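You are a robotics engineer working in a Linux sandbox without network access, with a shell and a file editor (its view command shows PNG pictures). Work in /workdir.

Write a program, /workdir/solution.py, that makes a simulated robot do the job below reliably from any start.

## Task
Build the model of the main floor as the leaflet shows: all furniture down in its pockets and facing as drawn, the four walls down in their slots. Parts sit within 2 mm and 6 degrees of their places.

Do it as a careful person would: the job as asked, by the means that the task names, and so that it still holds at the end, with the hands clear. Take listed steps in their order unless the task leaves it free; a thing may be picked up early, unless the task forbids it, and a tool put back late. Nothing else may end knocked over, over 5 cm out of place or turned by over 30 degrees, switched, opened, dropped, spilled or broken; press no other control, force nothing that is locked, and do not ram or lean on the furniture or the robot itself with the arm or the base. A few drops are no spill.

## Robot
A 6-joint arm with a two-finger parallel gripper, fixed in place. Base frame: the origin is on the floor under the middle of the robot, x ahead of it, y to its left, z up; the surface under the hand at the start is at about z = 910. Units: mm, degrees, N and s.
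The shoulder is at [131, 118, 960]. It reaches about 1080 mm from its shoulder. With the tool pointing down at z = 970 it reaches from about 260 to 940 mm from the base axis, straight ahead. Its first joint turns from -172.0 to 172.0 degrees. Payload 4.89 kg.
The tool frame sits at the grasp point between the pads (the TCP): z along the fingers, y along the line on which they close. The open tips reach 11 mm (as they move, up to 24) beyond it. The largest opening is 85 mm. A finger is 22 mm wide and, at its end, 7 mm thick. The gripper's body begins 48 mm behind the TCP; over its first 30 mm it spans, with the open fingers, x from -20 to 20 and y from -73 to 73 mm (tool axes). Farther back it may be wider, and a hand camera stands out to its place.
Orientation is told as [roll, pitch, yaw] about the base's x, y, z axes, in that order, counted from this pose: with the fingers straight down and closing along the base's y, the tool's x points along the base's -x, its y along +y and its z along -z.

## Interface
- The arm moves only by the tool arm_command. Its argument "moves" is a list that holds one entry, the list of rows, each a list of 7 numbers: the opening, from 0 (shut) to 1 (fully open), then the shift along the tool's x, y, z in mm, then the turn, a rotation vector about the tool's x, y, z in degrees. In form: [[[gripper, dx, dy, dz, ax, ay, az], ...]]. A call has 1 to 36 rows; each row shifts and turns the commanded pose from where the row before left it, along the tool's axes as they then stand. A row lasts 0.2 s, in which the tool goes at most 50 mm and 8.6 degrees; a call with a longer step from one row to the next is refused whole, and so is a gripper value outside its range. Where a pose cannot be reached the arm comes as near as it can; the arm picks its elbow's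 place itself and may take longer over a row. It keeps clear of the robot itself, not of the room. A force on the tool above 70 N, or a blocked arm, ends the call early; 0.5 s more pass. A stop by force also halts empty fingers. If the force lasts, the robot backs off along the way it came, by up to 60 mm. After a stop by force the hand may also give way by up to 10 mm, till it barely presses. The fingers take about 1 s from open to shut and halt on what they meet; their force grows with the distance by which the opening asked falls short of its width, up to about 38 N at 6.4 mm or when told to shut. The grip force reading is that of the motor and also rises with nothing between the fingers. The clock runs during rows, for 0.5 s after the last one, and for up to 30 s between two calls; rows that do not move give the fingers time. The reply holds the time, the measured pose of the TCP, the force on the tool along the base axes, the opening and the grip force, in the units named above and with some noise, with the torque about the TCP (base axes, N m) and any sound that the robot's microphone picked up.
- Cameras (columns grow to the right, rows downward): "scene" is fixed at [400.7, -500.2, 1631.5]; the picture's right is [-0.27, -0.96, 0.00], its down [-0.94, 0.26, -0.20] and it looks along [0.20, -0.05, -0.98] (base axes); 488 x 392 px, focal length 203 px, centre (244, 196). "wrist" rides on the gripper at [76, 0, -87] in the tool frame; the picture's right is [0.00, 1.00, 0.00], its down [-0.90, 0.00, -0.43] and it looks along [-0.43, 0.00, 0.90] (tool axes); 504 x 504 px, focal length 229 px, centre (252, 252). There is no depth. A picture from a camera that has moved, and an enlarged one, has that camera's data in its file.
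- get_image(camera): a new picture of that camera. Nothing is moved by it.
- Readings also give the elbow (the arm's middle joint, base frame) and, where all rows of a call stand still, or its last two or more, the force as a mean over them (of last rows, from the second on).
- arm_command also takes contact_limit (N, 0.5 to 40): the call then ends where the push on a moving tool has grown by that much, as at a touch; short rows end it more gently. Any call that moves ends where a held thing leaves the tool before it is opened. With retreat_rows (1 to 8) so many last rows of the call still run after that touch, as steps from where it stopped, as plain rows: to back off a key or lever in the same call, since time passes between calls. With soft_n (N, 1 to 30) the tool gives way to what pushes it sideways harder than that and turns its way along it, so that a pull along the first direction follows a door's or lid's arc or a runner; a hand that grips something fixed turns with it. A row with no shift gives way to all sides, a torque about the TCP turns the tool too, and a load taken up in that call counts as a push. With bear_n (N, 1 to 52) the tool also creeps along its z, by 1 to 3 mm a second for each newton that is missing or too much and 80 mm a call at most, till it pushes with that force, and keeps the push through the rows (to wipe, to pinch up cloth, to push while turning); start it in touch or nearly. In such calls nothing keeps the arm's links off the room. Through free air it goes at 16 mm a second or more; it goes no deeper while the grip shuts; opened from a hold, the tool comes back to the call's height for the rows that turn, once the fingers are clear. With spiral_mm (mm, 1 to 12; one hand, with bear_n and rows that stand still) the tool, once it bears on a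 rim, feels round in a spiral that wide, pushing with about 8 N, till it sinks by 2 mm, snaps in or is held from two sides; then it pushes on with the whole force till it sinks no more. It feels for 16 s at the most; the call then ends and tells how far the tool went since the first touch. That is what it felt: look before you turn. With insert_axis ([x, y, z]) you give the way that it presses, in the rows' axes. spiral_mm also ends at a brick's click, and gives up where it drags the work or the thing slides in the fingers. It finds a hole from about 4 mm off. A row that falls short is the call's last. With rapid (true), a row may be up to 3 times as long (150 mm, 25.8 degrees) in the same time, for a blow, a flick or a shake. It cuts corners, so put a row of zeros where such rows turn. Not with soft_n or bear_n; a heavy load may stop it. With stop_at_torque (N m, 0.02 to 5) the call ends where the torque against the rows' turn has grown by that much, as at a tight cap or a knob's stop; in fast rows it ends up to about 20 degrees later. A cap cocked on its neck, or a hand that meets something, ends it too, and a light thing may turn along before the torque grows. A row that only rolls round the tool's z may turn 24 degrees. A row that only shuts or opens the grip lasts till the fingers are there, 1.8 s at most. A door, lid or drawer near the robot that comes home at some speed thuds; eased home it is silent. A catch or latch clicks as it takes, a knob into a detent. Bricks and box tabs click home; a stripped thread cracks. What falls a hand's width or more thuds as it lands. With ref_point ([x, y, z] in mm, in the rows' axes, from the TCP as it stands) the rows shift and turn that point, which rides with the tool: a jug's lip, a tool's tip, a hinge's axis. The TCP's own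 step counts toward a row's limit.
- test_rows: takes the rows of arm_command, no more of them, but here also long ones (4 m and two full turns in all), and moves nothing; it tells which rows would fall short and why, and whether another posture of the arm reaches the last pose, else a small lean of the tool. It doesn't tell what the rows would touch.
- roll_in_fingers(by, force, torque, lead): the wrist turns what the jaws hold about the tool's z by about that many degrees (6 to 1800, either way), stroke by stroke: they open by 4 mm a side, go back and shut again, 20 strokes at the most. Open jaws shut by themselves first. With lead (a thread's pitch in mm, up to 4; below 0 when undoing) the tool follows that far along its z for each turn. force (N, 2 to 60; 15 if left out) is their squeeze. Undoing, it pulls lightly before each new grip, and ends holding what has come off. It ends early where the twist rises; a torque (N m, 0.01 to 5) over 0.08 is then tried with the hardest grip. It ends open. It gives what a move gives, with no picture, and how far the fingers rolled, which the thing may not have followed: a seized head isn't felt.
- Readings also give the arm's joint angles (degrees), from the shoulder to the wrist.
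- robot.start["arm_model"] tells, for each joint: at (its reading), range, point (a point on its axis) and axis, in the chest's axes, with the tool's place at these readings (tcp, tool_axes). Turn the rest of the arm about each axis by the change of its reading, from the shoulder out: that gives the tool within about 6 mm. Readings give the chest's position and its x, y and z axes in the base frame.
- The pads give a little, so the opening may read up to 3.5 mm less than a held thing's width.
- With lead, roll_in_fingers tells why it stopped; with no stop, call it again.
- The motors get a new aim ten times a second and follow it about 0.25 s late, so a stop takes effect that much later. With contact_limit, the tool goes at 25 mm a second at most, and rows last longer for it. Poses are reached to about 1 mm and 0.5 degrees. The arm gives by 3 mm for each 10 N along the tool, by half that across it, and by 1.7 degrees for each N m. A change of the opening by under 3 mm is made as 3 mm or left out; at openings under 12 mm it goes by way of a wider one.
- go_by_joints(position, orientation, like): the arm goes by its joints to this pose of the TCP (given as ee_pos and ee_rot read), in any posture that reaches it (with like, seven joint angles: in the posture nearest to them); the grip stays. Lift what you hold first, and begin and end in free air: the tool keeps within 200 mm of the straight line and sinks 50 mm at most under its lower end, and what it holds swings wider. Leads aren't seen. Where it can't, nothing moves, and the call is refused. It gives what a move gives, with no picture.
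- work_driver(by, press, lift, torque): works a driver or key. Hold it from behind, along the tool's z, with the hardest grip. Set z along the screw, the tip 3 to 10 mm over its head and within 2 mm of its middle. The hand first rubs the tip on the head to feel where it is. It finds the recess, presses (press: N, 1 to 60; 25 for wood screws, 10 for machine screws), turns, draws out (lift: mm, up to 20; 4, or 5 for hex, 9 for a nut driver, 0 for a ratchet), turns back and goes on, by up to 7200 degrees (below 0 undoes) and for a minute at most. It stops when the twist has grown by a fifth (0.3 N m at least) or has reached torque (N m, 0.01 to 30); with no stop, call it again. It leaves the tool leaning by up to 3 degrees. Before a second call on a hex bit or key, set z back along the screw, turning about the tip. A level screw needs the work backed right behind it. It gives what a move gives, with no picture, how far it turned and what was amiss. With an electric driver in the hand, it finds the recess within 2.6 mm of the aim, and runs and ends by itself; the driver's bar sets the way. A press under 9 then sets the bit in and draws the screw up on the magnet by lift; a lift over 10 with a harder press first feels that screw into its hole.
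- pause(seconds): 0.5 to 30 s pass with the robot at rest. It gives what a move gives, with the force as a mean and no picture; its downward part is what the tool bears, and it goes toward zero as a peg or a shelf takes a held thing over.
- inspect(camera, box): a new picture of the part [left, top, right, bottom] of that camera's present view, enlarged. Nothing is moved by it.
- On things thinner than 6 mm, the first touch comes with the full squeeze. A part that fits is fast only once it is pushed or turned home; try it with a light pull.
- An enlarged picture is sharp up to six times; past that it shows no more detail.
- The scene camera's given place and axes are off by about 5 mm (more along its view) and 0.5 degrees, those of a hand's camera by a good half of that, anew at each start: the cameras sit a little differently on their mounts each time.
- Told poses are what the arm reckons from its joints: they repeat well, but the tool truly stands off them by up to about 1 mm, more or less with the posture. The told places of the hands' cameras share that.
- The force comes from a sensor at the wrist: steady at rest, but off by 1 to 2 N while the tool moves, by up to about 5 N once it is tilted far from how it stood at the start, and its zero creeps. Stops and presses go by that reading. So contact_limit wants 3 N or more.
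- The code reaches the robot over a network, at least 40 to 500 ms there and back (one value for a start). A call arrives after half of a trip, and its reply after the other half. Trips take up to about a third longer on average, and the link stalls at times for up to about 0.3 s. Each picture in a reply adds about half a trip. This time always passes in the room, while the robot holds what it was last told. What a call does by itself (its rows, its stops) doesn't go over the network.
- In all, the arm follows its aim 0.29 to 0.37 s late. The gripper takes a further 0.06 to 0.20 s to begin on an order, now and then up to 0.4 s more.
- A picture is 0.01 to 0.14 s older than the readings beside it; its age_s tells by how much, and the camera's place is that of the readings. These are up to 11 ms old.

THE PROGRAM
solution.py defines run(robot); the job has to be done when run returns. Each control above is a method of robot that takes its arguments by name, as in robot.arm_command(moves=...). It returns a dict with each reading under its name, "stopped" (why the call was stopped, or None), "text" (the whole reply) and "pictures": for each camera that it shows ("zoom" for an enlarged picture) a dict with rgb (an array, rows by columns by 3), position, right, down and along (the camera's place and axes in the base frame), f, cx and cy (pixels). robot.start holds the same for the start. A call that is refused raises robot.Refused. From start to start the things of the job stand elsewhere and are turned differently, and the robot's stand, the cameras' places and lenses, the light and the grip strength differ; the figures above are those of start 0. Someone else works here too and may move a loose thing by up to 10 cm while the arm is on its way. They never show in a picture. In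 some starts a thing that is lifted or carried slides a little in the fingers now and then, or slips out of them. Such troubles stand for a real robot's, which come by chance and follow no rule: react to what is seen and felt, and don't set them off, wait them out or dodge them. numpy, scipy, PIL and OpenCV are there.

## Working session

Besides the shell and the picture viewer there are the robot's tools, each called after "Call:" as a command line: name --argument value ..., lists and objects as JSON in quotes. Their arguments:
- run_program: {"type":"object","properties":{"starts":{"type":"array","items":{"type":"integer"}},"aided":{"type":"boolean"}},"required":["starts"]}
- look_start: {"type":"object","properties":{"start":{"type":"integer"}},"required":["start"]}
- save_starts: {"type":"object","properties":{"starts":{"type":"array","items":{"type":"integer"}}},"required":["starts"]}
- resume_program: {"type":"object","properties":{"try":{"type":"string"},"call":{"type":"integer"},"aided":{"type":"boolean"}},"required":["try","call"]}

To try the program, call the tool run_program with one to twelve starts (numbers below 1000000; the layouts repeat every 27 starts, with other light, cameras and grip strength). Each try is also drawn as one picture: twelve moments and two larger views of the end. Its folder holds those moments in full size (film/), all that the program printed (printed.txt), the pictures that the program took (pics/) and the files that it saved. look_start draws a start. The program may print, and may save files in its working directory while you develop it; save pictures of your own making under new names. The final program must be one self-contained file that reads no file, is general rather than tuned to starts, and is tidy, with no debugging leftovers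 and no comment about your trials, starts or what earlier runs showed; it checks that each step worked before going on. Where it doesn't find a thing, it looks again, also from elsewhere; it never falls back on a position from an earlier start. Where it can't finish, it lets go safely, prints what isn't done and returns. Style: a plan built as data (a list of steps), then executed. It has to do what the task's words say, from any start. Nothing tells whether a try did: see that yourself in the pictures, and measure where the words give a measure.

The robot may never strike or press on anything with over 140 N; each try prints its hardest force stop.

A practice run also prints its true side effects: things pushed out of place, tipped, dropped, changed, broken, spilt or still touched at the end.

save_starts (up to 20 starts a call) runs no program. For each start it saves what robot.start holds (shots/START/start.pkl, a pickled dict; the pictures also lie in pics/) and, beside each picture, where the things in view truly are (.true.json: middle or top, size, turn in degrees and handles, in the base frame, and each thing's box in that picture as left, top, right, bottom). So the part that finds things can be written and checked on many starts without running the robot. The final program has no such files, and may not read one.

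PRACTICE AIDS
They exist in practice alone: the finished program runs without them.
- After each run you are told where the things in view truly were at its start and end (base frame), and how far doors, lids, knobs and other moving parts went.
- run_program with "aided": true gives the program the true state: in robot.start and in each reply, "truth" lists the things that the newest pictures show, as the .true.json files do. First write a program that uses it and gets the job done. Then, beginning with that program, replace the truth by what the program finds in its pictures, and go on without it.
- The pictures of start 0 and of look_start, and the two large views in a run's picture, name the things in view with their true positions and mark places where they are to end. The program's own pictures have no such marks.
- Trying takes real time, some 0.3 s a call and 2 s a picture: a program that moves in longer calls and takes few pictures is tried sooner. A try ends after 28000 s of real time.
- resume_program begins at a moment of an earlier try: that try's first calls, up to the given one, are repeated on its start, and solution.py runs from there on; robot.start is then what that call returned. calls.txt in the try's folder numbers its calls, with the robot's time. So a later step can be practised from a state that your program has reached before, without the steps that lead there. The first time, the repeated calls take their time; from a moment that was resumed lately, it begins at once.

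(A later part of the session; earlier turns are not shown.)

```bash
cd /workdir && cat src/30_models.py
```

```text
# ------------------------------------------------- the kit and its leaflet

# Colours are ratios to the table top's red, green and blue, for sides and for tops.
METAL, METAL_TOP = (0.66, 0.66, 0.67), (1.00, 1.02, 1.04)
WOOD, WOOD_TOP = (0.52, 0.46, 0.38), (0.72, 0.64, 0.54)
WALNUT, WALNUT_TOP = (0.36, 0.32, 0.29), (0.66, 0.56, 0.50)
FLOOR, FLOOR_TOP = (0.50, 0.45, 0.38), (0.90, 0.82, 0.69)
CREAM, CREAM_TOP = (0.88, 0.87, 0.84), (1.14, 1.12, 1.07)
STONE, STONE_TOP = (0.62, 0.63, 0.64), (0.87, 0.88, 0.89)
CLOTH, CLOTH_TOP = (0.36, 0.36, 0.35), (0.48, 0.49, 0.49)
GLASS, GLASS_TOP = (0.75, 0.89, 0.97), (0.97, 1.14, 1.23)
PLASTER, PLASTER_TOP = (0.95, 0.93, 0.89), (1.24, 1.22, 1.18)
FELT, SLOT, BLACK = (0.35, 0.35, 0.36), (0.20, 0.17, 0.16), (0.33, 0.34, 0.34)
RUG, AMBER, WHITE = (1.02, 1.02, 1.01), (1.13, 0.94, 0.64), (1.08, 1.09, 1.09)

TABLE_HEIGHT, WALL_HEIGHT, LEAFLET_HEIGHT = 910.0, 128.0, 270.0
INK = 0.002         # thickness given to prints
PLAY = 0.35         # between a part and each side of its pocket
BASE_TOP, POCKET_DEPTH, SLOT_DEPTH = 20.0, 6.0, 12.0


@dataclass(eq=False)
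class Kind:
    """A kind of thing. Its front faces its own -y."""
    name: str
    shape: Shape
    grips: tuple = ()       # (x, y, z, the axis on which the fingers close, width)
    same: tuple = (0,)      # turns after which it looks just the same
    alike: tuple = (180,)   # turns after which it looks nearly the same
    hubs: tuple = (0,)      # about which y
    feet: int = 1           # how many of its first pieces go into the base
    rest: "Kind" = None     # the stand in which it comes
    stance: np.ndarray = field(default_factory=pose)    # how it stands over the table


def plinth(length, depth, side=WOOD, top=WOOD_TOP):
    return box(-length / 2, length / 2, -depth / 2, depth / 2, 0, 6, side, top)


def front_print(x0, x1, z0, z1, y, colour, layer=1):
    return box(x0, x1, y - layer * INK, y, z0, z1, colour)


def window(x0, x1, z0, z1):
    return [front_print(x0, x1, z0, z1, y, GLASS) for y in (-3.3, 3.3)]


def wall(name, length, *prints, same=(0,), alike=(180,)):
    half, foot = length / 2, 0.35 * length
    rest = Kind("wall rest", Shape(box(-foot, foot, -27, 27, 0, 6, WOOD, WOOD_TOP),
                                   box(-foot, foot, -27, -3.4, 6, 20, WOOD, WOOD_TOP),
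                                   box(-foot, foot, 3.4, 27, 6, 20, WOOD, WOOD_TOP)))
    shape = Shape(box(-half, half, -3, 3, 0, 122, PLASTER, PLASTER_TOP), *prints)
    grips = [(x, 0, 105, Y, 6) for x in (0, -20, 20, -40, 40)]
    return Kind(name, shape, grips, same, alike, rest=rest, stance=shift(z=6))


SINK = Kind("sink counter", Shape(
    plinth(102, 24), box(-51, 51, -12, 12, 6, 40, CREAM), box(-51, 51, -12, 12, 40, 42.1, STONE, STONE_TOP),
    box(-16, 8, -8, 6, 42.1, 42.5, METAL, METAL_TOP), post(-4, 9, 1, 42, 51, METAL)),
    [(x, 0, 30, Y, 24) for x in (0, -18, 18, -36, 36)])
RANGE = Kind("range", Shape(
    plinth(64, 24), box(-32, -12, -12, 12, 6, 40, CREAM), box(18, 32, -12, 12, 6, 40, CREAM),
    box(-32, -12, -12, 12, 40, 42.1, STONE, STONE_TOP), box(18, 32, -12, 12, 40, 42.1, STONE, STONE_TOP),
    box(-12, 18, -12, 12, 6, 42, METAL, METAL_TOP), box(-11, 17, -11, 9, 42, 42.3, BLACK),
    box(-12, 18, 9, 12, 42, 51, METAL, METAL_TOP), front_print(-8, 14, 18, 32.5, -12.2, BLACK)),
    [(x, 0, 30, Y, 24) for x in (3, -15, 18)] + [(0, 0, 30, X, 64)])
FRIDGE = Kind("fridge", Shape(
    plinth(34, 30), box(-17, 17, -13.5, 15, 6, 75, METAL, METAL_TOP, 1),
    front_print(-12.5, -5.5, 42, 56, -13.7, BLACK), front_print(-2.5, -1.7, 8, 73, -13.7, BLACK),
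    post(-4.2, -14.4, 0.7, 30, 64.5, METAL), post(-0.2, -14.4, 0.7, 30, 64.5, METAL)),
    [(0, 0.7, 58, X, 34), (0, 0.7, 66, X, 34), (0, 0, 58, Y, 30)], alike=(90, 180, 270))
ISLAND = Kind("island", Shape(
    plinth(72, 46), box(-34, 34, -4, 22, 6, 40, CREAM), box(-36, 36, -13, 23, 39.9, 42.2, STONE, STONE_TOP),
    *[post(x, -16, r, z0, z1, BLACK) for x in (-20, 0, 20) for r, z0, z1 in ((5.3, 6, 30), (6, 30, 32))]),
    [(0, 5, 32, X, 72), (0, 5, 43, Y, 36), (-20, 5, 43, Y, 36), (20, 5, 43, Y, 36)], hubs=(0, 5))
DINING = Kind("dining table", Shape(
    plinth(24, 24), post(0, 0, 24, 27.8, 36.1, WALNUT, WALNUT_TOP), post(0, 0, 8.9, 6, 6.1, BLACK),
    post(0, 0, 4.5, 6, 28, BLACK)),
    [(0, 0, 30, heading(a), 48) for a in range(0, 180, 15)] + [(0, 0, 0, X, 24), (0, 0, 0, Y, 24)],
    (0, 90, 180, 270), range(10, 90, 10))
CHAIR = Kind("chair", Shape(
    plinth(20, 20), box(-10, 10, -10, 10, 17, 25.5, CREAM, CREAM_TOP, 1),
    box(-10, 10, 5.5, 10, 25, 42, CREAM, CREAM_TOP, 1),
    *[box(x - 1.4, x + 1.4, y - 1.4, y + 1.4, 6, 17, BLACK) for x in (-8, 8) for y in (-8, 8)]),
    [(0, 0, 23, X, 20), (0, 0, 23, Y, 20)], alike=(90, 180, 270))
LAMP = Kind("lamp table", Shape(
    plinth(18, 18), box(-9, 9, -9, 9, 6, 24, METAL, STONE_TOP, 0.4), post(0, 0, 3, 24, 37, METAL),
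    post(0, 0, 7, 37, 47, AMBER)),
    [(0, 0, 22, X, 18), (0, 0, 22, Y, 18)], (0, 90, 180, 270), (22, 45, 67))
COFFEE = Kind("coffee table", Shape(
    plinth(36, 22, METAL, METAL), box(-18, 18, -11, 11, 19.6, 22, METAL, GLASS_TOP),
    box(-18, 18, -11, 11, 11, 13, METAL),
    *[box(x - 1.5, x + 1.5, y - 1.5, y + 1.5, 6, 20, METAL) for x in (-16.5, 16.5) for y in (-9.5, 9.5)]),
    [(0, 0, 20, Y, 22), (0, 0, 20, X, 36)], (0, 180), ())
SOFA = Kind("sofa", Shape(
    box(-61, 61, 10, 46, 0, 6, WOOD, WOOD_TOP), box(27, 61, -46, 46, 0, 6, WOOD, WOOD_TOP),
    *[box(*span, CLOTH, CLOTH_TOP, 1) for span in (
        (-61, 61, 10, 46, 6, 24.5), (27, 61, -46, 10, 6, 24.5), (-61, 61, 38, 46, 24.5, 37),
        (53, 61, -46, 38, 24.5, 37), (-61, -55, 10, 38, 24.5, 33.5), (27, 53, -46, -40, 24.5, 33.5))],
    *[box(x - 7, x + 7, 33, 38, 24.5, 38, CREAM, CREAM_TOP, 1.5) for x in (-46, -30, 43)]),
    [(8, 28, 21, Y, 36), (-8, 28, 21, Y, 36), (44, -8, 21, X, 34), (-24, 28, 21, Y, 36), (44, -24, 21, X, 34),
     (-44, 28, 21, Y, 36), (44, -36, 21, X, 34), (22, 42, 36, Y, 8), (-10, 42, 36, Y, 8), (57, 18, 36, X, 8),
     (57, -26, 36, X, 8), (-58, 19, 35, X, 6), (38, -43, 35, Y, 6)],
    alike=(), feet=2)
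WIDE_WALL = wall("wide window wall", 132, *window(-32, 32, 62, 102), same=(0, 180), alike=())
THREE_WALL = wall("three window wall", 132, *window(-51, -29, 81, 101), *window(-11, 11, 81, 101),
                  *window(29, 51, 81, 101), same=(0, 180), alike=())
CUPBOARD_WALL = wall("cupboard wall", 136, box(-67, 28, -3.8, -3, 68, 106, WHITE),
                     box(32, 66, -3.8, -3, 86, 110, WHITE), front_print(-18, 12, 68, 84, -3.9, BLACK))
MIRROR_WALL = wall("mirror wall", 258, front_print(29, 103, 56, 83, -3.2, METAL),
                   front_print(32, 101, 58, 80, -3.2, GLASS, 2))


@dataclass(eq=False)
class Step:
    """One part of the leaflet's steps, and its place in the base's own frame."""
    number: int
    kind: Kind
    x: float
    y: float
    yaw: float

    @property
    def depth(self):
        return SLOT_DEPTH if self.kind.rest else POCKET_DEPTH

    @property
    def place(self):
        return flat_pose(self.x, self.y, BASE_TOP - self.depth, self.yaw)

    def holes(self):
        shape, colours = self.kind.shape, (SLOT, SLOT) if self.kind.rest else (FLOOR, FELT)
        for lo, hi in zip(shape.lo[:self.kind.feet], shape.hi):
            (x0, y0, z), (x1, y1, _) = np.sort(apply(self.place, [lo, hi]), axis=0)
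            yield hole(x0 - PLAY, x1 + PLAY, y0 - PLAY, y1 + PLAY, z + 0.2, BASE_TOP + 3 * INK, *colours)


PLAN = [
    Step(2, FRIDGE, -87, 54, 0),
    Step(2, RANGE, -140, 57, 0),
    Step(2, SINK, -188, 18, 90),
    Step(2, ISLAND, -100, -29, 0),
    Step(3, DINING, 8, 1, 0),
    Step(3, CHAIR, 8, 41, 0),
    Step(3, CHAIR, -32, 1, 90),
    Step(3, CHAIR, 48, 1, -90),
    Step(3, CHAIR, 8, -39, 180),
    Step(4, LAMP, 62, 55, 0),
    Step(4, SOFA, 139, 23, 0),
    Step(4, COFFEE, 118, -1, 0),
    Step(5, MIRROR_WALL, 71, 75, 0),
    Step(5, CUPBOARD_WALL, -132, 75, 0),
    Step(5, WIDE_WALL, -206, 3, 90),
    Step(5, THREE_WALL, 206, 3, -90),
]

BASE = Kind("base", Shape(
    box(-218, 218, -87, 87, 0, BASE_TOP, WALNUT, WALNUT_TOP),
    box(-201, 201, -65, 71.5, BASE_TOP, BASE_TOP + INK, FLOOR_TOP),
    box(68, 190, -41, 29, BASE_TOP, BASE_TOP + 2 * INK, RUG),
    *[h for step in PLAN for h in step.holes()]))
LEAFLET = Kind("leaflet", Shape(box(-210, 210, 0, 3, 0, 297, WHITE)), alike=(), stance=shift(z=7) @ turn(X, -30))
LEAFLET_DRAWINGS = (    # left, right, bottom, top and darkness
    (-195, 78, 275, 295, 0.4), (-85, 185, 142, 185, 0.3), (-190, -107, 175, 205, 0.7), (-72, -18, 170, 218, 0.6),
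    (135, 185, 185, 213, 0.7), (58, 187, 121, 136, 0.4), (-192, -105, 35, 82, 0.45), (-85, 42, 42, 100, 0.65),
    (62, 200, 35, 91, 0.7))


def family(kind):
    """The kinds that can be told from this one only by their prints."""
    short_walls = (WIDE_WALL, THREE_WALL, CUPBOARD_WALL)
    return short_walls if kind in short_walls else (kind,)
```

```bash
cd /workdir && cat src/90_build.py
```

```text
# ------------------------------------------------------------- the building

ROUNDS = 14     # looks at a step's part before the step is given up


class Blocked(Trouble):
    """No grasp of a part is free as things stand."""


class Mover(Surveyor):
    """Takes a part, watches how it lies in the fingers, and sets it down."""

    def site(self, thing, where, twist=0.0):
        """The site of a part in this pose: on the base, in its rest or on the table."""
        seat = self.base if self.over_base(where[:3, 3]) else thing.rest
        lowest = apply(where, thing.kind.shape.corners)[:, 2].min()
        depth = max(apply(seat.pose, seat.kind.shape.corners)[:, 2].max() - lowest, 0) if seat else 0
        return Site(thing.kind.shape, where, [self.table] + ([seat.body] if seat else []), depth,
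                    [self.scene_camera, *self.bodies(thing, seat)], twist)

    def spare_sites(self, thing, stances_wanted):
        """Where a part can be set down to be taken anew: a wall in its rest, furniture on a free spot."""
        if thing.rest:
            poses = [thing.rest.pose @ turn(Z, angle) @ thing.kind.stance for angle in (0, 180)]
            return [self.site(thing, where) for where in poses]
        towards, distance = self.edge
        spots = np.array([about_axis(towards + aside, out, self.level)
                          for aside, out in lattice(range(-52, 53, 2), range(440, 761, 20))])
        free = np.minimum((spots - SHOULDER) @ heading(towards) - distance - 40,
                          room_for(np.c_[spots + 10 * Z, np.zeros(len(spots))][:, None], self.bodies(thing), 130.0))
        spot = spots[np.argmax(free - 0.04 * norm(spots - thing.centre, axis=1))]
        return [self.site(thing, flat_pose(*spot, yaw) @ stance)
                for stance in stances_wanted for yaw in range(0, 360, 40)]

    def take(self, thing, berth):
        hand, shape = self.hand, thing.kind.shape
        hand.asked, thing.measured = berth.opening, False
        self.go(berth.clear)
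        view = hand.picture(thing.centre, 1.2 * shape.radius + 6)
        match = align([view], shape, thing.pose, (1.2, 1.2, 0.7, 0.3, 0.3, 1), self.near(thing.centre, thing),
                      step=shape.radius / 25)
        if match.count > 30 and (match.support < 0.4 or gap(match.pose, thing.pose)[0] > 4):
            raise Trouble("it is not where it was")
        change = match.pose @ inv(thing.pose) if match.count > 30 else pose()
        stopped = hand.line(change @ berth.tool, step=5, contact_limit=6)
        if stopped or abs(hand.grip(0) - berth.grasp.width) > min(5, berth.grasp.width / 2):
            thing.refused += (berth.grasp,)
            hand.grip(berth.opening)
            hand.line(berth.clear)
            raise Trouble("the fingers met something" if stopped else "the fingers did not close on it")
        missed = to_vector(inv(change @ berth.tool) @ hand.tool) * (1, 0, 1, 0, 1, 0)
        self.load, self.grasp = thing, Grasp(berth.grasp.tool @ to_pose(missed), berth.grasp.width)
        thing.refused = ()
        self.carry(*(change @ tool for tool in berth.lift), step=8)

    def look_at_load(self):
        """Measures how the part lies in the fingers, where it may have slid or swung."""
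        thing, hand = self.load, self.hand
        shape, others = thing.kind.shape, self.near(thing.centre, thing)
        pinch, across = hand.tool @ self.grasp.pinch, hand.tool[:3, 1]
        pinch[:3, 0] = unit(np.cross(across, Z))
        pinch[:3, 2] = np.cross(pinch[:3, 0], across)

        def doubt(match):
            slide = abs(to_vector(inv(pinch) @ match.pose @ inv(thing.pose) @ pinch))
            return slide @ (1, 0, 0.3, 0, 2, 0)

        def best_fit(views, guess, reach, spread, tries, step, chance):
            slides = [pinch @ to_pose(slide) @ inv(pinch) for slide in HALTON[:tries] * reach]
            first, *more = (align(views, shape, slide @ guess, spread, others, pinch, step, rounds=3)
                            for slide in (pose(), *slides))
            return max([first, *more], key=lambda match: match.evidence(chance) - doubt(match) + 8 * (match is first))

        if thing.rest:
            corner, middle = near_end(shape, self.grasp.tool)[1], self.grasp.tool[:3, 3] * X + shape.hi[0] * Z
            beside_pads = middle + 24 * unit(corner - middle)
            views = [hand.picture(apply(thing.pose, (corner + beside_pads) / 2), 58)]
            guess = best_fit(views, thing.pose, (11, 0, 9, 0, 9, 0), (2.5, 0.4, 2, 0.15, 2, 0.3), 30, 1.0, 0.5).pose
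            views += [hand.picture(apply(guess, point), 10) for point in (corner, beside_pads)]
            best = best_fit(views, guess, (1, 0, 3, 0, 1.5, 0), (0.7, 0.1, 1.5, 0.05, 0.8, 0.1), 6, 0.5, 0.5)
        else:
            views, step = [hand.picture(thing.centre, 1.1 * shape.radius + 6)], shape.radius / 35
            best = align(views, shape, thing.pose, (0.03, 0.2, 1, 0.2, 0.6, 0.3), others, pinch, step)
            if best.support < 0.65 or doubt(best) > 3:
                slid = best_fit(views, best.pose, (8, 0, 16, 0, 8, 0), (3, 0.2, 3, 0.2, 3, 0.5), 40, step, 0.35)
                if doubt(slid) > 3:
                    best = max(best, slid, key=lambda match: match.evidence() - doubt(match))
        if best.support > 0.45 and best.count > 50:
            thing.pose, self.grasp = best.pose, Grasp(inv(best.pose) @ hand.tool, self.grasp.width)

    def bring(self, sites):
        """Carries the load to above one of the sites, as it truly lies in the fingers. Returns that berth."""
        for _ in range(3):
            planned = self.grasp
            berth = cheapest(site.berth(planned) for site in sites)
            if berth is None:
                break
            self.go(berth.lift[-1])
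            self.look_at_load()
            if max(gap(planned.tool, self.grasp.tool)) < 4:
                return berth
        raise Trouble("it cannot be set down there as it lies in the fingers")

    def put(self, sites):
        """Sets the load down on one of the sites, and draws the hand back."""
        berth, hand, thing = self.bring(sites), self.hand, self.load
        if self.over_base(berth.site.where[:3, 3]):
            self.insert(inv(self.base.pose) @ berth.site.where, berth.site.depth)
        else:
            self.set_down(berth.site)
        self.load = None
        hand.grip(berth.opening)
        if thing.rest:      # a wall may tip as it is let go: the fingers, nearly shut, stand it upright
            hand.grip(self.grasp.width + 2.5)
            hand.grip(berth.opening)
        hand.line(hand.tool @ inv(berth.tool) @ berth.clear, step=8)
        thing.view = hand.picture(thing.centre, max(1.25 * thing.kind.shape.radius, 50))

    def insert(self, place, depth):
        """Lines the load up with its place on the base, and lowers it in."""
        thing, hand, shape = self.load, self.hand, self.load.kind.shape

        def above(height):
            return shift(z=height) @ self.base.pose @ place @ self.grasp.tool

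        def look_at_base():
            at = apply(self.base.pose, place[:3, 3])
            view = hand.picture(at, 90 + 0.4 * shape.radius)
            view.hand.append((Shape(*shape.grown(1)), thing.pose))
            if not self.track_base([view], at, thing):
                self.carry(shift(z=20) @ hand.tool)
                self.survey_base()
                raise Trouble("the base was not where it had been")

        look_at_base()
        for _ in range(3):
            self.carry(above(depth + (9 if thing.rest else 4)), step=5, contact_limit=6)
            self.look_at_load()
            look_at_base()
            if (self.slot_in if thing.rest else self.tap_in)(self.base.pose @ place, depth):
                return
            self.carry(shift(z=5) @ hand.tool, step=3)
        raise Trouble("it did not go in")

    def tap_in(self, place, depth):
        """Lowers furniture into its pocket; where it meets the rim, a little aside. Returns whether it is down."""
        hand, home = self.hand, place @ self.grasp.tool
        across = bearing(home[:, 1])

        def height():
            return (hand.tool - home)[2, 3]

        for x, y in ((0, 0), (0.7, 0), (-0.7, 0), (0, 0.6), (0, -0.6), (0, 0)):
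            aside = shift(*(x * heading(across - 90) + y * heading(across))) @ home
            self.carry(shift(z=depth + 2 - height()) @ hand.tool, shift(z=depth + 2) @ aside, shift(z=-3) @ aside,
                       step=1.2, contact_limit=5)
            if height() < depth - 1.2:
                self.carry(shift(z=-4 - height()) @ hand.tool, step=1.2, contact_limit=10)
            if height() < depth / 2:
                return True
        hand.feel_in()
        self.check_load()
        return height() < depth - 1.5

    def slot_in(self, place, depth):
        """Puts one corner of a wall into its slot, slides it to the slot's end, and lowers the other corner.

        Returns whether it is down.
        """
        shape = self.load.kind.shape
        half, space = shape.hi[0, 0], Space(self.bodies(self.load, self.base, self.load.rest), self.grasp.width,
                                            (shape, inv(self.grasp.tool)))

        def tipped(end, short, sunk, rise, sway=0.0):
            corner = place @ shift(end * (half - short), sway, depth - sunk)
            return corner @ turn(Y, end * np.degrees(rise / 2 / half)) @ shift(-end * half) @ self.grasp.tool

        end = max((-1, 1), key=lambda end: space.room_along(tipped(end, 3, -3, 9), tipped(end, -2.5, 6, 9)))
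        self.carry(tipped(end, 3, -3, 9), step=3)
        self.hand.follow([tipped(end, 3, sunk, 9, 2.4 * np.sin(i * np.pi / 6))
                          for i, sunk in enumerate(np.linspace(-2, 4, 25))])
        self.carry(tipped(end, 3, 6, 9), tipped(end, -2.5, 6, 9), tipped(end, -2.5, 6, 0), step=1.2, contact_limit=8)
        self.carry(tipped(end, -2.5, 8, 0), tipped(end, 0, depth - 1, 0), tipped(end, 0, depth + 4, 0), step=1.2,
                   contact_limit=6)
        return (self.hand.tool - place @ self.grasp.tool)[2, 3] < depth - 4

    def set_down(self, site):
        """Lowers the load onto a spare site."""
        self.carry(shift(z=site.depth + 9) @ site.where @ self.grasp.tool, step=5, contact_limit=6)
        if self.load.rest:
            self.slot_in(site.where, site.depth)
        else:
            self.carry(shift(z=-6) @ site.where @ self.grasp.tool, step=2, contact_limit=4)

    def empty_hand(self):
        """After trouble: looks for a part that has slipped out, or sets down one that is still held."""
        for _ in range(4):
            with contextlib.suppress(Trouble):
                if thing := self.load:
                    self.carry(shift(z=8) @ self.hand.tool)
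                    self.look_at_load()
                    self.put(self.spare_sites(thing, stances(thing.kind)[:1 if thing.pose[2, 2] > 0.7 else None]))
        if self.load:
            raise Trouble(f"the {self.load.kind.name} cannot be set down")
        if thing := self.fallen:
            self.fallen = None
            self.hand.grip(40)
            self.lose(thing, fallen=True)


class Builder(Mover):
    """Carries out the steps. Each round looks at a part and then, unless it sits in its place, moves it."""

    def __init__(self, robot):
        super().__init__(robot)
        self.changed = self.shaken = False      # whether a part was moved, or there was trouble, since the review

    def places(self, step):
        return [self.base.pose @ step.place @ turn(Z, angle) for angle in step.kind.same]

    def sits(self, thing, step):
        """Whether a part stands upright with all corners of its foot down in its pocket or slot."""
        shape = step.kind.shape
        foot = np.vstack([lattice(*zip(lo[:2], hi[:2]), [0]) for lo, hi in zip(shape.lo[:step.kind.feet], shape.hi)])
        offsets = (abs(apply(thing.pose, foot) - apply(place, foot)) for place in self.places(step))
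        return (thing.kind is step.kind and norm(thing.pose[:2, 2]) * shape.centre[2] < 1.5
                and any((offset < (4.5, 4.5, 0.55 * step.depth)).all() for offset in offsets))

    def open_steps(self):
        return [step for step in PLAN if all(thing.step is not step for thing in self.things)]

    def build(self):
        """Takes the steps in their order. One that is held up is tried again after each later one."""
        self.survey()
        rounds, held_up, number = collections.Counter(), [], PLAN[0].number
        while True:
            step = next((step for step in self.open_steps() if step not in held_up and rounds[step] < ROUNDS), None)
            if self.changed and (step is None or step.number != number or self.shaken):
                self.review()
            elif step is None:
                return
            else:
                number = step.number
                held_up = [] if self.carry_out(step, rounds) else [*held_up, step]

    def carry_out(self, step, rounds):
        """Returns whether the step's part was seen to sit in its place."""
        passed_over = []
        while rounds[step] < ROUNDS:
            try:
                thing = self.part_for(step, passed_over, rounds)
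                if thing is None:
                    return False
                if not thing.measured:
                    rounds[step] += 1
                    self.examine(thing)
                elif self.sits(thing, step):
                    thing.step, thing.pose = step, min(self.places(step), key=lambda place: gap(place, thing.pose)[1])
                    return True
                else:
                    source, target = self.plan(thing, step)
                    self.changed = True
                    self.take(thing, source)
                    self.put([target.site])
            except Blocked:
                passed_over.append(thing)
            except Trouble as trouble:
                print(f"{step.kind.name}: {trouble}")
                self.shaken = True
                self.empty_hand()
        return False

    def part_for(self, step, passed_over, rounds):
        """The likeliest loose part for a step, after another search if one is missing; None if there is none."""
        def loose():
            return [thing for thing in self.things
                    if thing.kind in family(step.kind) and not thing.step and thing not in passed_over]

        while not loose() and family(step.kind)[0] in self.missing() and rounds[step] < ROUNDS:
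            self.sweep(rounds[step], fallen=True)
            rounds[step] += 4
        place = self.places(step)[0][:3, 3]
        return min(loose(), key=lambda thing: (thing.kind is not step.kind, norm(thing.centre - place)), default=None)

    def plan(self, thing, step):
        """Berths for the move to the step's place or, failing that, to where a better grasp can be had."""
        twists = (0,) if thing.rest or self.over_base(thing.centre) else (0, 15, -15, 30, -30, 42, -42)
        sources = [self.site(thing, thing.pose, twist) for twist in twists]
        goals = [self.site(thing, place) for place in self.places(step)]
        upright, *lying = stances(thing.kind)
        if thing.kind is step.kind and any(goal.berth(grasp) for grasp in grasps_of(thing.kind) for goal in goals):
            options = [(sources, goals, 40)] if thing.rest else [
                (sources[:1], goals, 8), (sources, self.spare_sites(thing, [upright]), 40)]
            if thing.pose[2, 2] < 0.7:
                options.append((sources, self.spare_sites(thing, [s for s in lying if s[2, 2] > -0.3]), 60))
            for option in options:
                if transfer := best_transfer([g for g in grasps_of(thing.kind) if g not in thing.refused], *option):
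                    return transfer
        raise Blocked("no grasp is free")

    def review(self):
        """Looks the model over, and opens the steps of parts that no longer seem to sit."""
        self.changed = self.shaken = False
        views = self.survey_base()
        for thing in [thing for thing in self.things if thing.step]:
            shape, others = thing.kind.shape, self.near(thing.centre, thing)
            match = align(views, shape, thing.pose, (1, 1, 1, 3 if thing.rest else 0.5, 0.5, 1), others, thing.pose,
                          shape.radius / 20)
            if match.count > 30 and (match.support < 0.45 or not self.sits(Thing(thing.kind, match.pose), thing.step)):
                thing.step, thing.measured = None, False

    def leave(self):
        """Lowers and lets go what is still held, and lifts the hand clear."""
        hand = self.hand
        if self.load:
            hand.line(shift(z=self.level - self.load.centre[2]) @ hand.tool, contact_limit=4)
            hand.grip(self.grasp.width + 10)
        hand.line(shift(z=max(self.level + WALL_HEIGHT + 60 - hand.tool[2, 3], 0)) @ hand.tool, contact_limit=10)


def run(robot):
    builder = Builder(robot)
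    try:
        builder.build()
    except Trouble as trouble:
        print(f"Stopped: {trouble}")
    builder.leave()
    for step in builder.open_steps():
        print(f"Not done: the {step.kind.name} of step {step.number} is not in its place.")
```

```bash
cd /workdir && cat src/60_arm.py src/70_hand.py src/80_room.py
```

```text
# ------------------------------------------------- the arm and what it may hit

SHOULDER = np.array([60.0, 0.0, 960.0])
UPPER_ARM, FOREARM, SIDE, WRIST, HAND = 425.0, 392.2, 134.0, 100.0, 242.0
JOINT_RANGE = np.array([(-107, -28, 9, -55, 22, -172), (110, 108, 155, 215, 158, 172)])
JOINT_SWEEP = np.array([11.0, 11.0, 7.0, 4.5, 4.0, 1.6])    # mm that a degree sweeps, roughly
DOWN = pose(np.diag([-1.0, 1.0, -1.0]))
LENS = shift(76, 0, -87.5)
WIDEST = 85.2


def about_axis(degrees, radius, z):
    return (SHOULDER + radius * heading(degrees)) * (1, 1, 0) + z * Z


def joints_for(tools):
    """Joint angles (elbow up) for tool poses; NaN where one is out of reach."""
    x, z = tools[..., :3, 0], tools[..., :3, 2]
    wrist = tools[..., :3, 3] - HAND * z - SHOULDER
    with np.errstate(invalid="ignore"):
        q1 = np.arctan2(wrist[..., 1], wrist[..., 0]) - np.arcsin(SIDE / norm(wrist[..., :2], axis=-1))
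        out = np.stack([np.cos(q1), np.sin(q1), 0 * q1], -1)
        pitch = np.arctan2(-(z * out).sum(-1), -z[..., 2])
        link = np.cos(pitch)[..., None] * out - np.sin(pitch)[..., None] * Z
        r, h = ((wrist - WRIST * link) * out).sum(-1), (wrist - WRIST * link)[..., 2]
        q3 = np.arccos((r * r + h * h - UPPER_ARM ** 2 - FOREARM ** 2) / (2 * UPPER_ARM * FOREARM))
        q2 = np.arctan2(r, h) - np.arctan2(FOREARM * np.sin(q3), UPPER_ARM + FOREARM * np.cos(q3))
        q5 = np.arccos((z * np.cross(Z, out)).sum(-1))
        q6 = np.arctan2((np.cross(x, link) * z).sum(-1), -(link * x).sum(-1))
    return np.degrees(np.stack([q1, q2, q3, q2 + q3 - pitch, q5, q6], -1))


def within_range(joints):
    """Whether the joints allow these angles, and the elbow keeps off the robot's body behind the shoulder."""
    q1, q2, q3 = joints.T[:3]
    off_body = (q2 > np.interp(q1, (-95, -82, 30, 60), (-8, -28, -28, -11))) & ((q1 > -84) | (q2 + q3 > 72))
    return off_body & ((joints >= JOINT_RANGE[0]) & (joints <= JOINT_RANGE[1])).all(-1)


def arm_at(joints):
    """For rows of joint angles: the tool's poses, and balls (x, y, z, radius) that cover the links."""
    q1, q2, q3, q4, q5, q6 = np.radians(np.atleast_2d(joints)).T[..., None]
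    out, side, pitch = np.cos(q1) * X + np.sin(q1) * Y, np.cos(q1) * Y - np.sin(q1) * X, q2 + q3 - q4
    elbow = SHOULDER + UPPER_ARM * (np.sin(q2) * out + np.cos(q2) * Z)
    cuff = elbow + FOREARM * (np.sin(q2 + q3) * out + np.cos(q2 + q3) * Z)
    link = np.cos(pitch) * out - np.sin(pitch) * Z
    wrist = cuff + SIDE * side + WRIST * link
    z = np.cos(q5) * side - np.sin(q5) * (np.sin(pitch) * out + np.cos(pitch) * Z)
    x = -np.cos(q6) * link - np.sin(q6) * np.cross(z, link)
    tools = np.tile(np.eye(4), (len(z), 1, 1))
    tools[:, :3] = np.stack([x, np.cross(z, x), z, wrist + HAND * z], -1)
    links = [(SHOULDER + 110 * side, SHOULDER + 162 * side, 60, 2),
             (SHOULDER + 138 * side, elbow + 138 * side, 60, 11), (elbow + 27 * side, elbow + 147 * side, 68, 4),
             (elbow + 7 * side, cuff + 7 * side, 55, 16), (cuff - 13 * side, cuff + SIDE * side, 55, 6),
             (cuff + SIDE * side, wrist + 10 * link, 52, 5), (wrist - 20 * z, wrist + 110 * z, 46, 6)]
    balls = [np.c_[a + t * (b - a), np.full(len(z), radius)]
             for a, b, radius, count in links for t in np.linspace(0, 1, count)]
    return tools, np.stack(balls, 1)


def tip_reach(opening):
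    """How far the finger tips reach beyond the TCP."""
    return np.sqrt(57.5 ** 2 - (opening / 2 - 5.7) ** 2) - 33


@functools.cache
def hand_shape(opening):
    """The gripper in the tool's frame. The first four pieces are the pads and their backs."""
    y, tip = opening / 2, tip_reach(opening)
    knuckle, low = 55 + 7 * opening / WIDEST, -63 - 24 * (opening / WIDEST) ** 2
    finger = [(11, y, y + 7, tip - 37.5, tip), (8, y + 7, y + 13.5, tip - 37.5, tip - 7),
              (14, y + 1, y + 31, tip - 56, tip - 37.5), (19.5, y + 1.5, y + 14, tip - 56, tip - 39),
              (14, y + 20, (y + 25 + knuckle) / 2 + 7, min(low, tip - 66), tip - 47),
              (14, 30, knuckle + 7, -92, min(low + 8, tip - 66)), (19.5, 0, y + 8, -80, min(tip - 56, -46))]
    pieces = [box(-half, half, *sorted((s * y0, s * y1)), z0, z1, BLACK)
              for half, y0, y1, z0, z1 in finger for s in (-1, 1)]
    return Shape(*pieces, box(-30, 30, -44, 44, -100, -68, BLACK), post(0, 0, 39, -145, -78, BLACK),
                 box(-54, -30, -20, 20, -126, -80, BLACK), box(30, 70, -12, 12, -132, -104, BLACK),
                 box(64, 100, -18, 18, -120, -86, BLACK))


@functools.cache
def balls_of(shape, margin=0.0, first=0):
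    """Balls (x, y, z, radius) that fill a shape's solid pieces, from this one on."""
    balls = []
    for kind, lo, hi in list(zip(shape.kind, shape.lo, shape.hi))[first:]:
        radius = min((hi - lo).min() / 2, 12.0)
        if kind == HOLE or radius < 0.8:
            continue
        step = max(1.7 * radius, 6.0)
        middles = lattice(*[np.linspace(a + radius, b - radius, int(np.ceil((b - a - 2 * radius) / step)) + 1)
                            for a, b in zip(lo, hi)])
        if kind == POST:
            axis, room = (lo + hi)[:2] / 2, (hi[0] - lo[0]) / 2 - radius
            away = middles[:, :2] - axis
            middles[:, :2] = axis + unit(away) * np.minimum(norm(away, axis=1), room)[:, None]
        else:
            balls += [[*corner, margin] for corner in lattice(*zip(lo, hi))]
        balls += [[*middle, radius + margin] for middle in middles]
    return np.array(balls)


def carried(tools, balls):
    """Balls that ride on each of these poses."""
    middles = balls[:, :3] @ tools[:, :3, :3].transpose(0, 2, 1) + tools[:, None, :3, 3]
    return np.dstack([middles, np.broadcast_to(balls[:, 3], middles.shape[:2])])


def room_for(balls, bodies, enough=40.0):
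    """For each set of balls, its least distance from the bodies, if that is less than enough."""
    least = np.full(len(balls), enough)
    owner, flat = np.repeat(np.arange(len(balls)), balls.shape[1]), balls.reshape(-1, 4)
    lowest, highest = flat[:, :3] - flat[:, 3:] - enough, flat[:, :3] + flat[:, 3:] + enough
    for shape, where in bodies:
        corners = apply(where, shape.corners)
        near = np.flatnonzero(lowest[:, 2] < corners[:, 2].max())
        near = near[((lowest[near] < corners.max(0)) & (highest[near] > corners.min(0))).all(1)]
        if len(near):
            distance = shape.distance(apply(inv(where), flat[near, :3])) - flat[near, 3]
            np.minimum.at(least, owner[near], distance)
    return least


@dataclass
class Space:
    """The bodies (shape, pose) among which the arm moves, with this opening and load (shape, pose in the tool)."""
    bodies: list
    opening: float
    load: tuple = None

    def room(self, joints):
        """For rows of joint angles: the clearance, below zero for a clash, and the hand's lowest height."""
        joints = np.atleast_2d(joints)
        allowed = within_range(joints)
        tools, links = arm_at(np.nan_to_num(joints))
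        hand = carried(tools, balls_of(hand_shape(round(self.opening)), 1.0))
        if self.load:
            hand = np.hstack([hand, carried(tools @ self.load[1], balls_of(self.load[0]))])
        room = np.minimum(room_for(np.hstack([links[:, 2:], hand]), self.bodies),
                          4 * room_for(links[:, :2], self.bodies))
        own = norm(hand[:, ::5, None, :3] - links[:, None, 4:31:2, :3], axis=3) - links[:, None, 4:31:2, 3]
        allowed &= own.min((1, 2)) > 25
        return np.where(allowed, room, -99.0), (hand[..., 2] - hand[..., 3]).min(1)

    def room_along(self, *tools):
        """The least clearance on straight lines through these tool poses."""
        joints = joints_for(np.array(straight(tools, 9.0)))
        if not within_range(joints).all() or abs(np.diff(joints, axis=0)).max(initial=0) > 20:
            return -99.0
        return self.room(joints)[0].min()

    def route(self, start, goal, cruise):
        """Joint angles along a free way, above the cruise height where it can be; None if there is none."""
        ends = np.array([start, goal])
        tools = arm_at(ends)[0]
        inward = unit((SHOULDER - tools[:, :3, 3]) * (1, 1, 0))
        nodes = [start, goal]
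        for tool, way in zip(tools, inward):
            for rise in (40, 90, 160, 260):
                lifted = joints_for(np.array([shift(*(rise * Z + back * way)) @ tool for back in range(0, 300, 20)]))
                nodes += list(lifted[within_range(lifted)][:1])
        nodes += [(q1, q2, 80, 80 + q2, 90, q6) for q1, *_, q6 in (*ends, ends.mean(0)) for q2 in (0, 18)]
        nodes += list((ends[np.arange(40) % 2] + HALTON[:40] * (8, 9, 16, 20, 16, 25) - (0, 7, 0, 0, 0, 0)))
        nodes = np.array(nodes)
        room = self.room(nodes)[0]
        keep = (room > 4) | (np.arange(len(nodes)) < 2)
        nodes, room = nodes[keep], room[keep]
        cost = norm((nodes[:, None] - nodes) * JOINT_SWEEP, axis=2) + 30
        legs = {}
        for _ in range(150):
            total, before = csgraph.dijkstra(cost, indices=1, return_predecessors=True)
            if total[0] > 1e6:
                return None
            way = [0]
            while way[-1] != 1:
                way.append(before[way[-1]])
            unchecked = [leg for leg in zip(way, way[1:]) if leg not in legs]
            if not unchecked:
                return np.vstack([legs[leg] for leg in zip(way, way[1:])])
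            for a, b in unchecked:
                joints = np.linspace(nodes[a], nodes[b], int(cost[a, b] / 10))
                clear, lowest = self.room(joints)
                run = norm(np.diff(arm_at(joints)[0][:, :2, 3], axis=0), axis=1)
                cost[a, b] += 3 * run @ (lowest[1:] < cruise) + 2 * np.maximum(20 - clear, 0).sum()
                cost[a, b] = cost[b, a] = 1e7 if clear.min() < min(4, room[a], room[b]) - 0.5 else cost[a, b]
                legs[a, b], legs[b, a] = joints, joints[::-1]
        return None

    def low_route(self, start, goal):
        """Joint angles along a free way that keeps a load as low as it can; None if there is none."""
        ends = arm_at([start, goal])[0]
        distance, angle = gap(*ends)
        tools = arm_at(np.linspace(start, goal, int(max(distance / 30, angle / 10)) + 3))[0]
        tools[:, :3, 3] = np.linspace(*ends[:, :3, 3], len(tools))
        aside = heading(bearing((ends[1] - ends[0])[:, 3]) + 90)

        def joints_at(nodes):
            """A node is a step of the way, a lane (6 is the middle one) and a storey."""
            poses = np.array([blend(tools[int(i)], tools[int(np.ceil(i))], i % 1) for i in nodes[:, 0]])
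            poses[:, :3, 3] += np.outer(nodes[:, 1] - 6, 35 * aside) + np.outer(nodes[:, 2], 22 * Z)
            return joints_for(poses)

        size, first, last = (len(tools), 13, 9), (0, 6, 0), (len(tools) - 1, 6, 0)
        nodes = lattice(*map(np.arange, size))
        room = np.hstack([self.room(joints_at(part))[0] for part in np.array_split(nodes, len(tools))]).reshape(size)
        toll = np.where(room > min(8, room[first], room[last]) - 0.1, 1, np.inf)
        toll *= 1 + np.arange(9) + np.maximum(20 - room, 0) / 2
        steps = lattice(*[(-1, 0, 1)] * 3)
        to_go = np.full(size, np.inf)
        for _ in range(sum(size) + 20):
            to_go[last] = 0
            padded = np.pad(to_go, 1, constant_values=np.inf)
            options = np.array([np.roll(padded, -step, (0, 1, 2))[1:-1, 1:-1, 1:-1] + toll * (norm(step) + 0.01)
                                for step in steps])
            to_go = options.min(0)
        if np.isinf(to_go[first]):
            return None
        way = [first]
        while way[-1] != last:
            way.append(tuple(way[-1] + steps[options[(slice(None), *way[-1])].argmin()]))
        fine = np.vstack([*(np.linspace(a, b, 5, endpoint=False) for a, b in zip(way, way[1:])), last])
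        for width in (9, 5, 1):
            padded = np.pad(fine, ((width // 2, width // 2), (0, 0)), "edge")
            joints = joints_at(ndimage.uniform_filter1d(padded, width, axis=0).clip(0, np.subtract(size, 1)))
            if self.room(joints)[0].min() > min(7, room[first], room[last]) - 1:
                return joints
        return None


def straight(tools, step):
    """Poses on straight lines through these, at most step mm and 0.17 step degrees apart."""
    poses = [tools[0]]
    for a, b in zip(tools, tools[1:]):
        distance, angle = gap(a, b)
        count = max(int(np.ceil(max(distance, angle / 0.17) / step)), 1)
        poses += [blend(a, b, (i + 1) / count) for i in range(count)]
    return poses


# ------------------------------------------------------ driving the robot

class Trouble(Exception):
    """Something did not go as it should."""


def camera_of(picture):
    u, _, v = np.linalg.svd(np.c_[picture["right"], picture["down"], picture["along"]])
    return pose(u @ v, picture["position"])


class Hand:
    """The robot, moved by poses in the base frame."""

    def __init__(self, robot):
        self.robot, self.reply = robot, robot.start
        self.aim, self.asked = self.tool, WIDEST    # the commanded pose, as well as it is known, and opening
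        self.lens = inv(self.tool) @ camera_of(robot.start["pictures"]["wrist"])
        self.focal = robot.start["pictures"]["wrist"]["f"]
        self.mount = np.eye(4)      # the camera's true pose, seen from its told pose

    @property
    def tool(self):
        rotation = Rotation.from_euler("xyz", self.reply["ee_rot"], degrees=True).as_matrix()
        return pose(rotation, self.reply["ee_pos"]) @ DOWN

    @property
    def joints(self):
        return joints_for(self.tool)

    @property
    def opening(self):
        return float(np.clip(self.reply["opening"], 0, WIDEST))

    def send(self, rows, **options):
        grip = float(np.clip(self.asked / WIDEST, 0, 1))
        try:
            self.reply = self.robot.arm_command(moves=[[[grip, *map(float, row)] for row in rows]], **options)
        except self.robot.Refused as refusal:
            raise Trouble(f"a move was refused: {refusal}") from None
        return self.reply["stopped"]

    def follow(self, tools, **options):
        """Goes through these poses, a row for each, and comes to rest. Returns why it stopped, if it did."""
        aims = [self.aim, *tools, tools[-1], tools[-1]]
        rows = [to_vector(inv(a) @ b) for a, b in zip(aims, aims[1:])]
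        for first in range(0, len(rows), 36):
            stopped = self.send(rows[first:first + 36], **options)
            if stopped or gap(self.tool, aims[min(first + 36, len(rows))])[0] > 15:
                self.aim = self.tool
                return stopped or "the arm fell short"
        self.aim = blend(tools[-1], self.tool, min(0.5 + gap(aims[0], tools[-1])[0] / 200, 1))
        return None

    def line(self, *tools, step=12.0, **options):
        return self.follow(straight([self.aim, *tools], step)[1:], **options)

    def travel(self, joints, space):
        """Follows a route, the more slowly the less room it has."""
        tools, pace = arm_at(joints)[0], np.clip(1.2 * space.room(joints)[0], 14, 46)
        rows = [self.aim]
        for tool, following, step in zip(tools, tools[1:], ndimage.minimum_filter1d(pace, 7)):
            distance, angle = gap(rows[-1], following)
            if max(distance, angle / 0.17) > step:
                rows.append(tool)
        return self.follow(straight([*rows, tools[-1]], 47)[1:])

    def feel_in(self):
        """Feels round in a spiral, pushing lightly downward, till the load sinks into its hole."""
        self.send([np.zeros(6)] * 3, bear_n=9, spiral_mm=3, insert_axis=(-self.tool[2, :3]).tolist())
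        self.aim = self.tool

    def grip(self, opening):
        self.asked = opening
        self.send([np.zeros(6)])
        return self.opening

    def picture(self, target, radius):
        """A view from the hand's camera, enlarged to so many mm around the target."""
        x, y, depth = apply(inv(self.tool @ self.lens @ self.mount), target)
        half = float(np.clip(self.focal * radius * norm((x, y, depth)) / depth ** 2, 42, 251))
        u, v = np.clip(252 + self.focal * np.array([x, y]) / depth, half, 504 - half).tolist()
        picture = self.robot.inspect(camera="wrist", box=[u - half, v - half, u + half, v + half])["pictures"]["zoom"]
        fingers = Shape(*hand_shape(round(self.opening)).grown(1.2)[:14])
        return View(picture, camera_of(picture) @ self.mount, [(fingers, self.tool)])


# ------------------------------------------------ what stands on the table

@dataclass(eq=False)
class Thing:
    kind: Kind
    pose: np.ndarray
    step: Step = None       # the step by which it is built in
    rest: "Thing" = None    # the rest in which it was found
    view: View = None       # a close view from above that is yet to be used
    measured: bool = False  # whether it was examined since it last may have moved
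    known: bool = False     # whether its kind is beyond doubt
    refused: tuple = ()     # grasps that have failed on it where it is

    @property
    def body(self):
        return self.kind.shape, self.pose

    @property
    def centre(self):
        return apply(self.pose, self.kind.shape.centre)


def slab(towards, near, top):
    """A body that begins so far from the arm's first axis, in this direction."""
    return Shape(box(near, 1600, -1500, 1500, 600, top, STONE)), flat_pose(*SHOULDER[:2], 0, towards)


class Workplace:
    """The hand, what is known of the things around it, and the ways to look at them."""

    def __init__(self, robot):
        self.hand, self.things, self.level = Hand(robot), [], TABLE_HEIGHT
        self.edge = 0.0, 400.0      # direction and distance of the table's near edge
        self.unseen = []            # space that may hold things not yet found
        self.load = self.grasp = None       # the part in the fingers, and how it is held
        self.fallen = None          # a part that has slipped out and is yet to be looked for
        eye = robot.start["pictures"]["scene"]["position"]
        self.scene_camera = Shape(box(-40, 40, -40, 40, -30, 60, BLACK)), shift(*eye)

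    @property
    def table(self):
        return slab(*self.edge, self.level)

    def bodies(self, *but):
        return [thing.body for thing in self.things if thing not in but]

    def near(self, point, *but):
        """The bodies that may hide or touch something at this point."""
        return [thing.body for thing in self.things
                if thing not in but and norm(thing.centre - point) < thing.kind.shape.radius + 190]

    def space(self):
        bodies = [self.table, self.scene_camera, *self.unseen, *self.bodies(self.load)]
        load = self.load and (self.load.kind.shape, inv(self.grasp.tool))
        return Space(bodies, max(self.hand.opening, self.hand.asked), load)

    def go(self, tool):
        space = self.space()
        ends = self.hand.joints, joints_for(tool)
        joints = space.low_route(*ends) if self.load else None
        if joints is None:
            joints = space.route(*ends, self.level + WALL_HEIGHT + 20)
        stopped = "there is no free way" if joints is None else self.hand.travel(joints, space)
        self.check_load()
        if stopped:
            raise Trouble(f"the arm did not get there: {stopped}")

    def carry(self, *tools, **options):
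        self.hand.line(*tools, **options)
        self.check_load()

    def check_load(self):
        if self.load:
            self.load.pose = self.hand.tool @ inv(self.grasp.tool)
            if self.hand.opening < self.grasp.width / 2:
                self.load, self.fallen = None, self.load
                raise Trouble("it slipped out of the fingers")

    def viewpoints(self, target, distance, slant, azimuths, roll=180, points=None, blockers=()):
        """Tool poses, best first, from which the camera sees the points at a target about as wished."""
        a, b, c, d, e, f = HALTON.T
        slants, aside = np.clip(slant + 55 * b ** 3, 0, 62), 180 * a ** 3
        distances = distance * 1.7 ** (0.6 * c ** 3 + 0.4 * c ** 4)
        angles = np.c_[np.resize(azimuths, len(a)) + aside, 180 - slants, roll * d]
        sight = Rotation.from_euler("ZYZ", angles, degrees=True)
        tools = np.tile(np.eye(4), (len(a), 1, 1))
        tools[:, :3, :3] = (sight * Rotation.from_euler("YX", np.c_[8 + 8 * e, 12 * f], degrees=True)).as_matrix()
        eyes = target - distances[:, None] * sight.apply(Z)
        tools[:, :3, 3] = eyes - tools[:, :3, :3] @ self.hand.lens[:3, 3]
        joints = joints_for(tools)
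        cost = (((slants - slant) / 12) ** 2 + (np.log(distances / distance) / 0.25) ** 2 + (aside / 25) ** 2
                + norm((joints - self.hand.joints) * JOINT_SWEEP, axis=1) / 400 + 3 * (1 + tools[:, 2, 2]))
        reachable = np.flatnonzero(within_range(joints))
        order, space, chosen = reachable[np.argsort(cost[reachable])], self.space(), []
        for first in range(0, len(order), 40):
            batch = order[first:first + 40]
            for i in batch[space.room(joints[batch])[0] > 15]:
                chosen.append((cost[i] + (0 if points is None else 25 * hidden(points, eyes[i], blockers)), i))
            if chosen and min(chosen)[0] < cost[batch[-1]]:
                break
        return [tools[i] for _, i in sorted(chosen)]

    def look(self, target, radius, *wishes, **more):
        """Goes where the target can be seen, and takes a picture of so many mm around it."""
        for tool in self.viewpoints(target, *wishes, **more)[:4]:
            with contextlib.suppress(Trouble):
                self.go(tool)
                return self.hand.picture(target, radius)
        raise Trouble("there is no place to look from")

    def looks(self, wishes):
        """The views for as many of these wishes as can be met."""
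        views = []
        for wish in wishes:
            with contextlib.suppress(Trouble):
                views.append(self.look(*wish))
        return views
```

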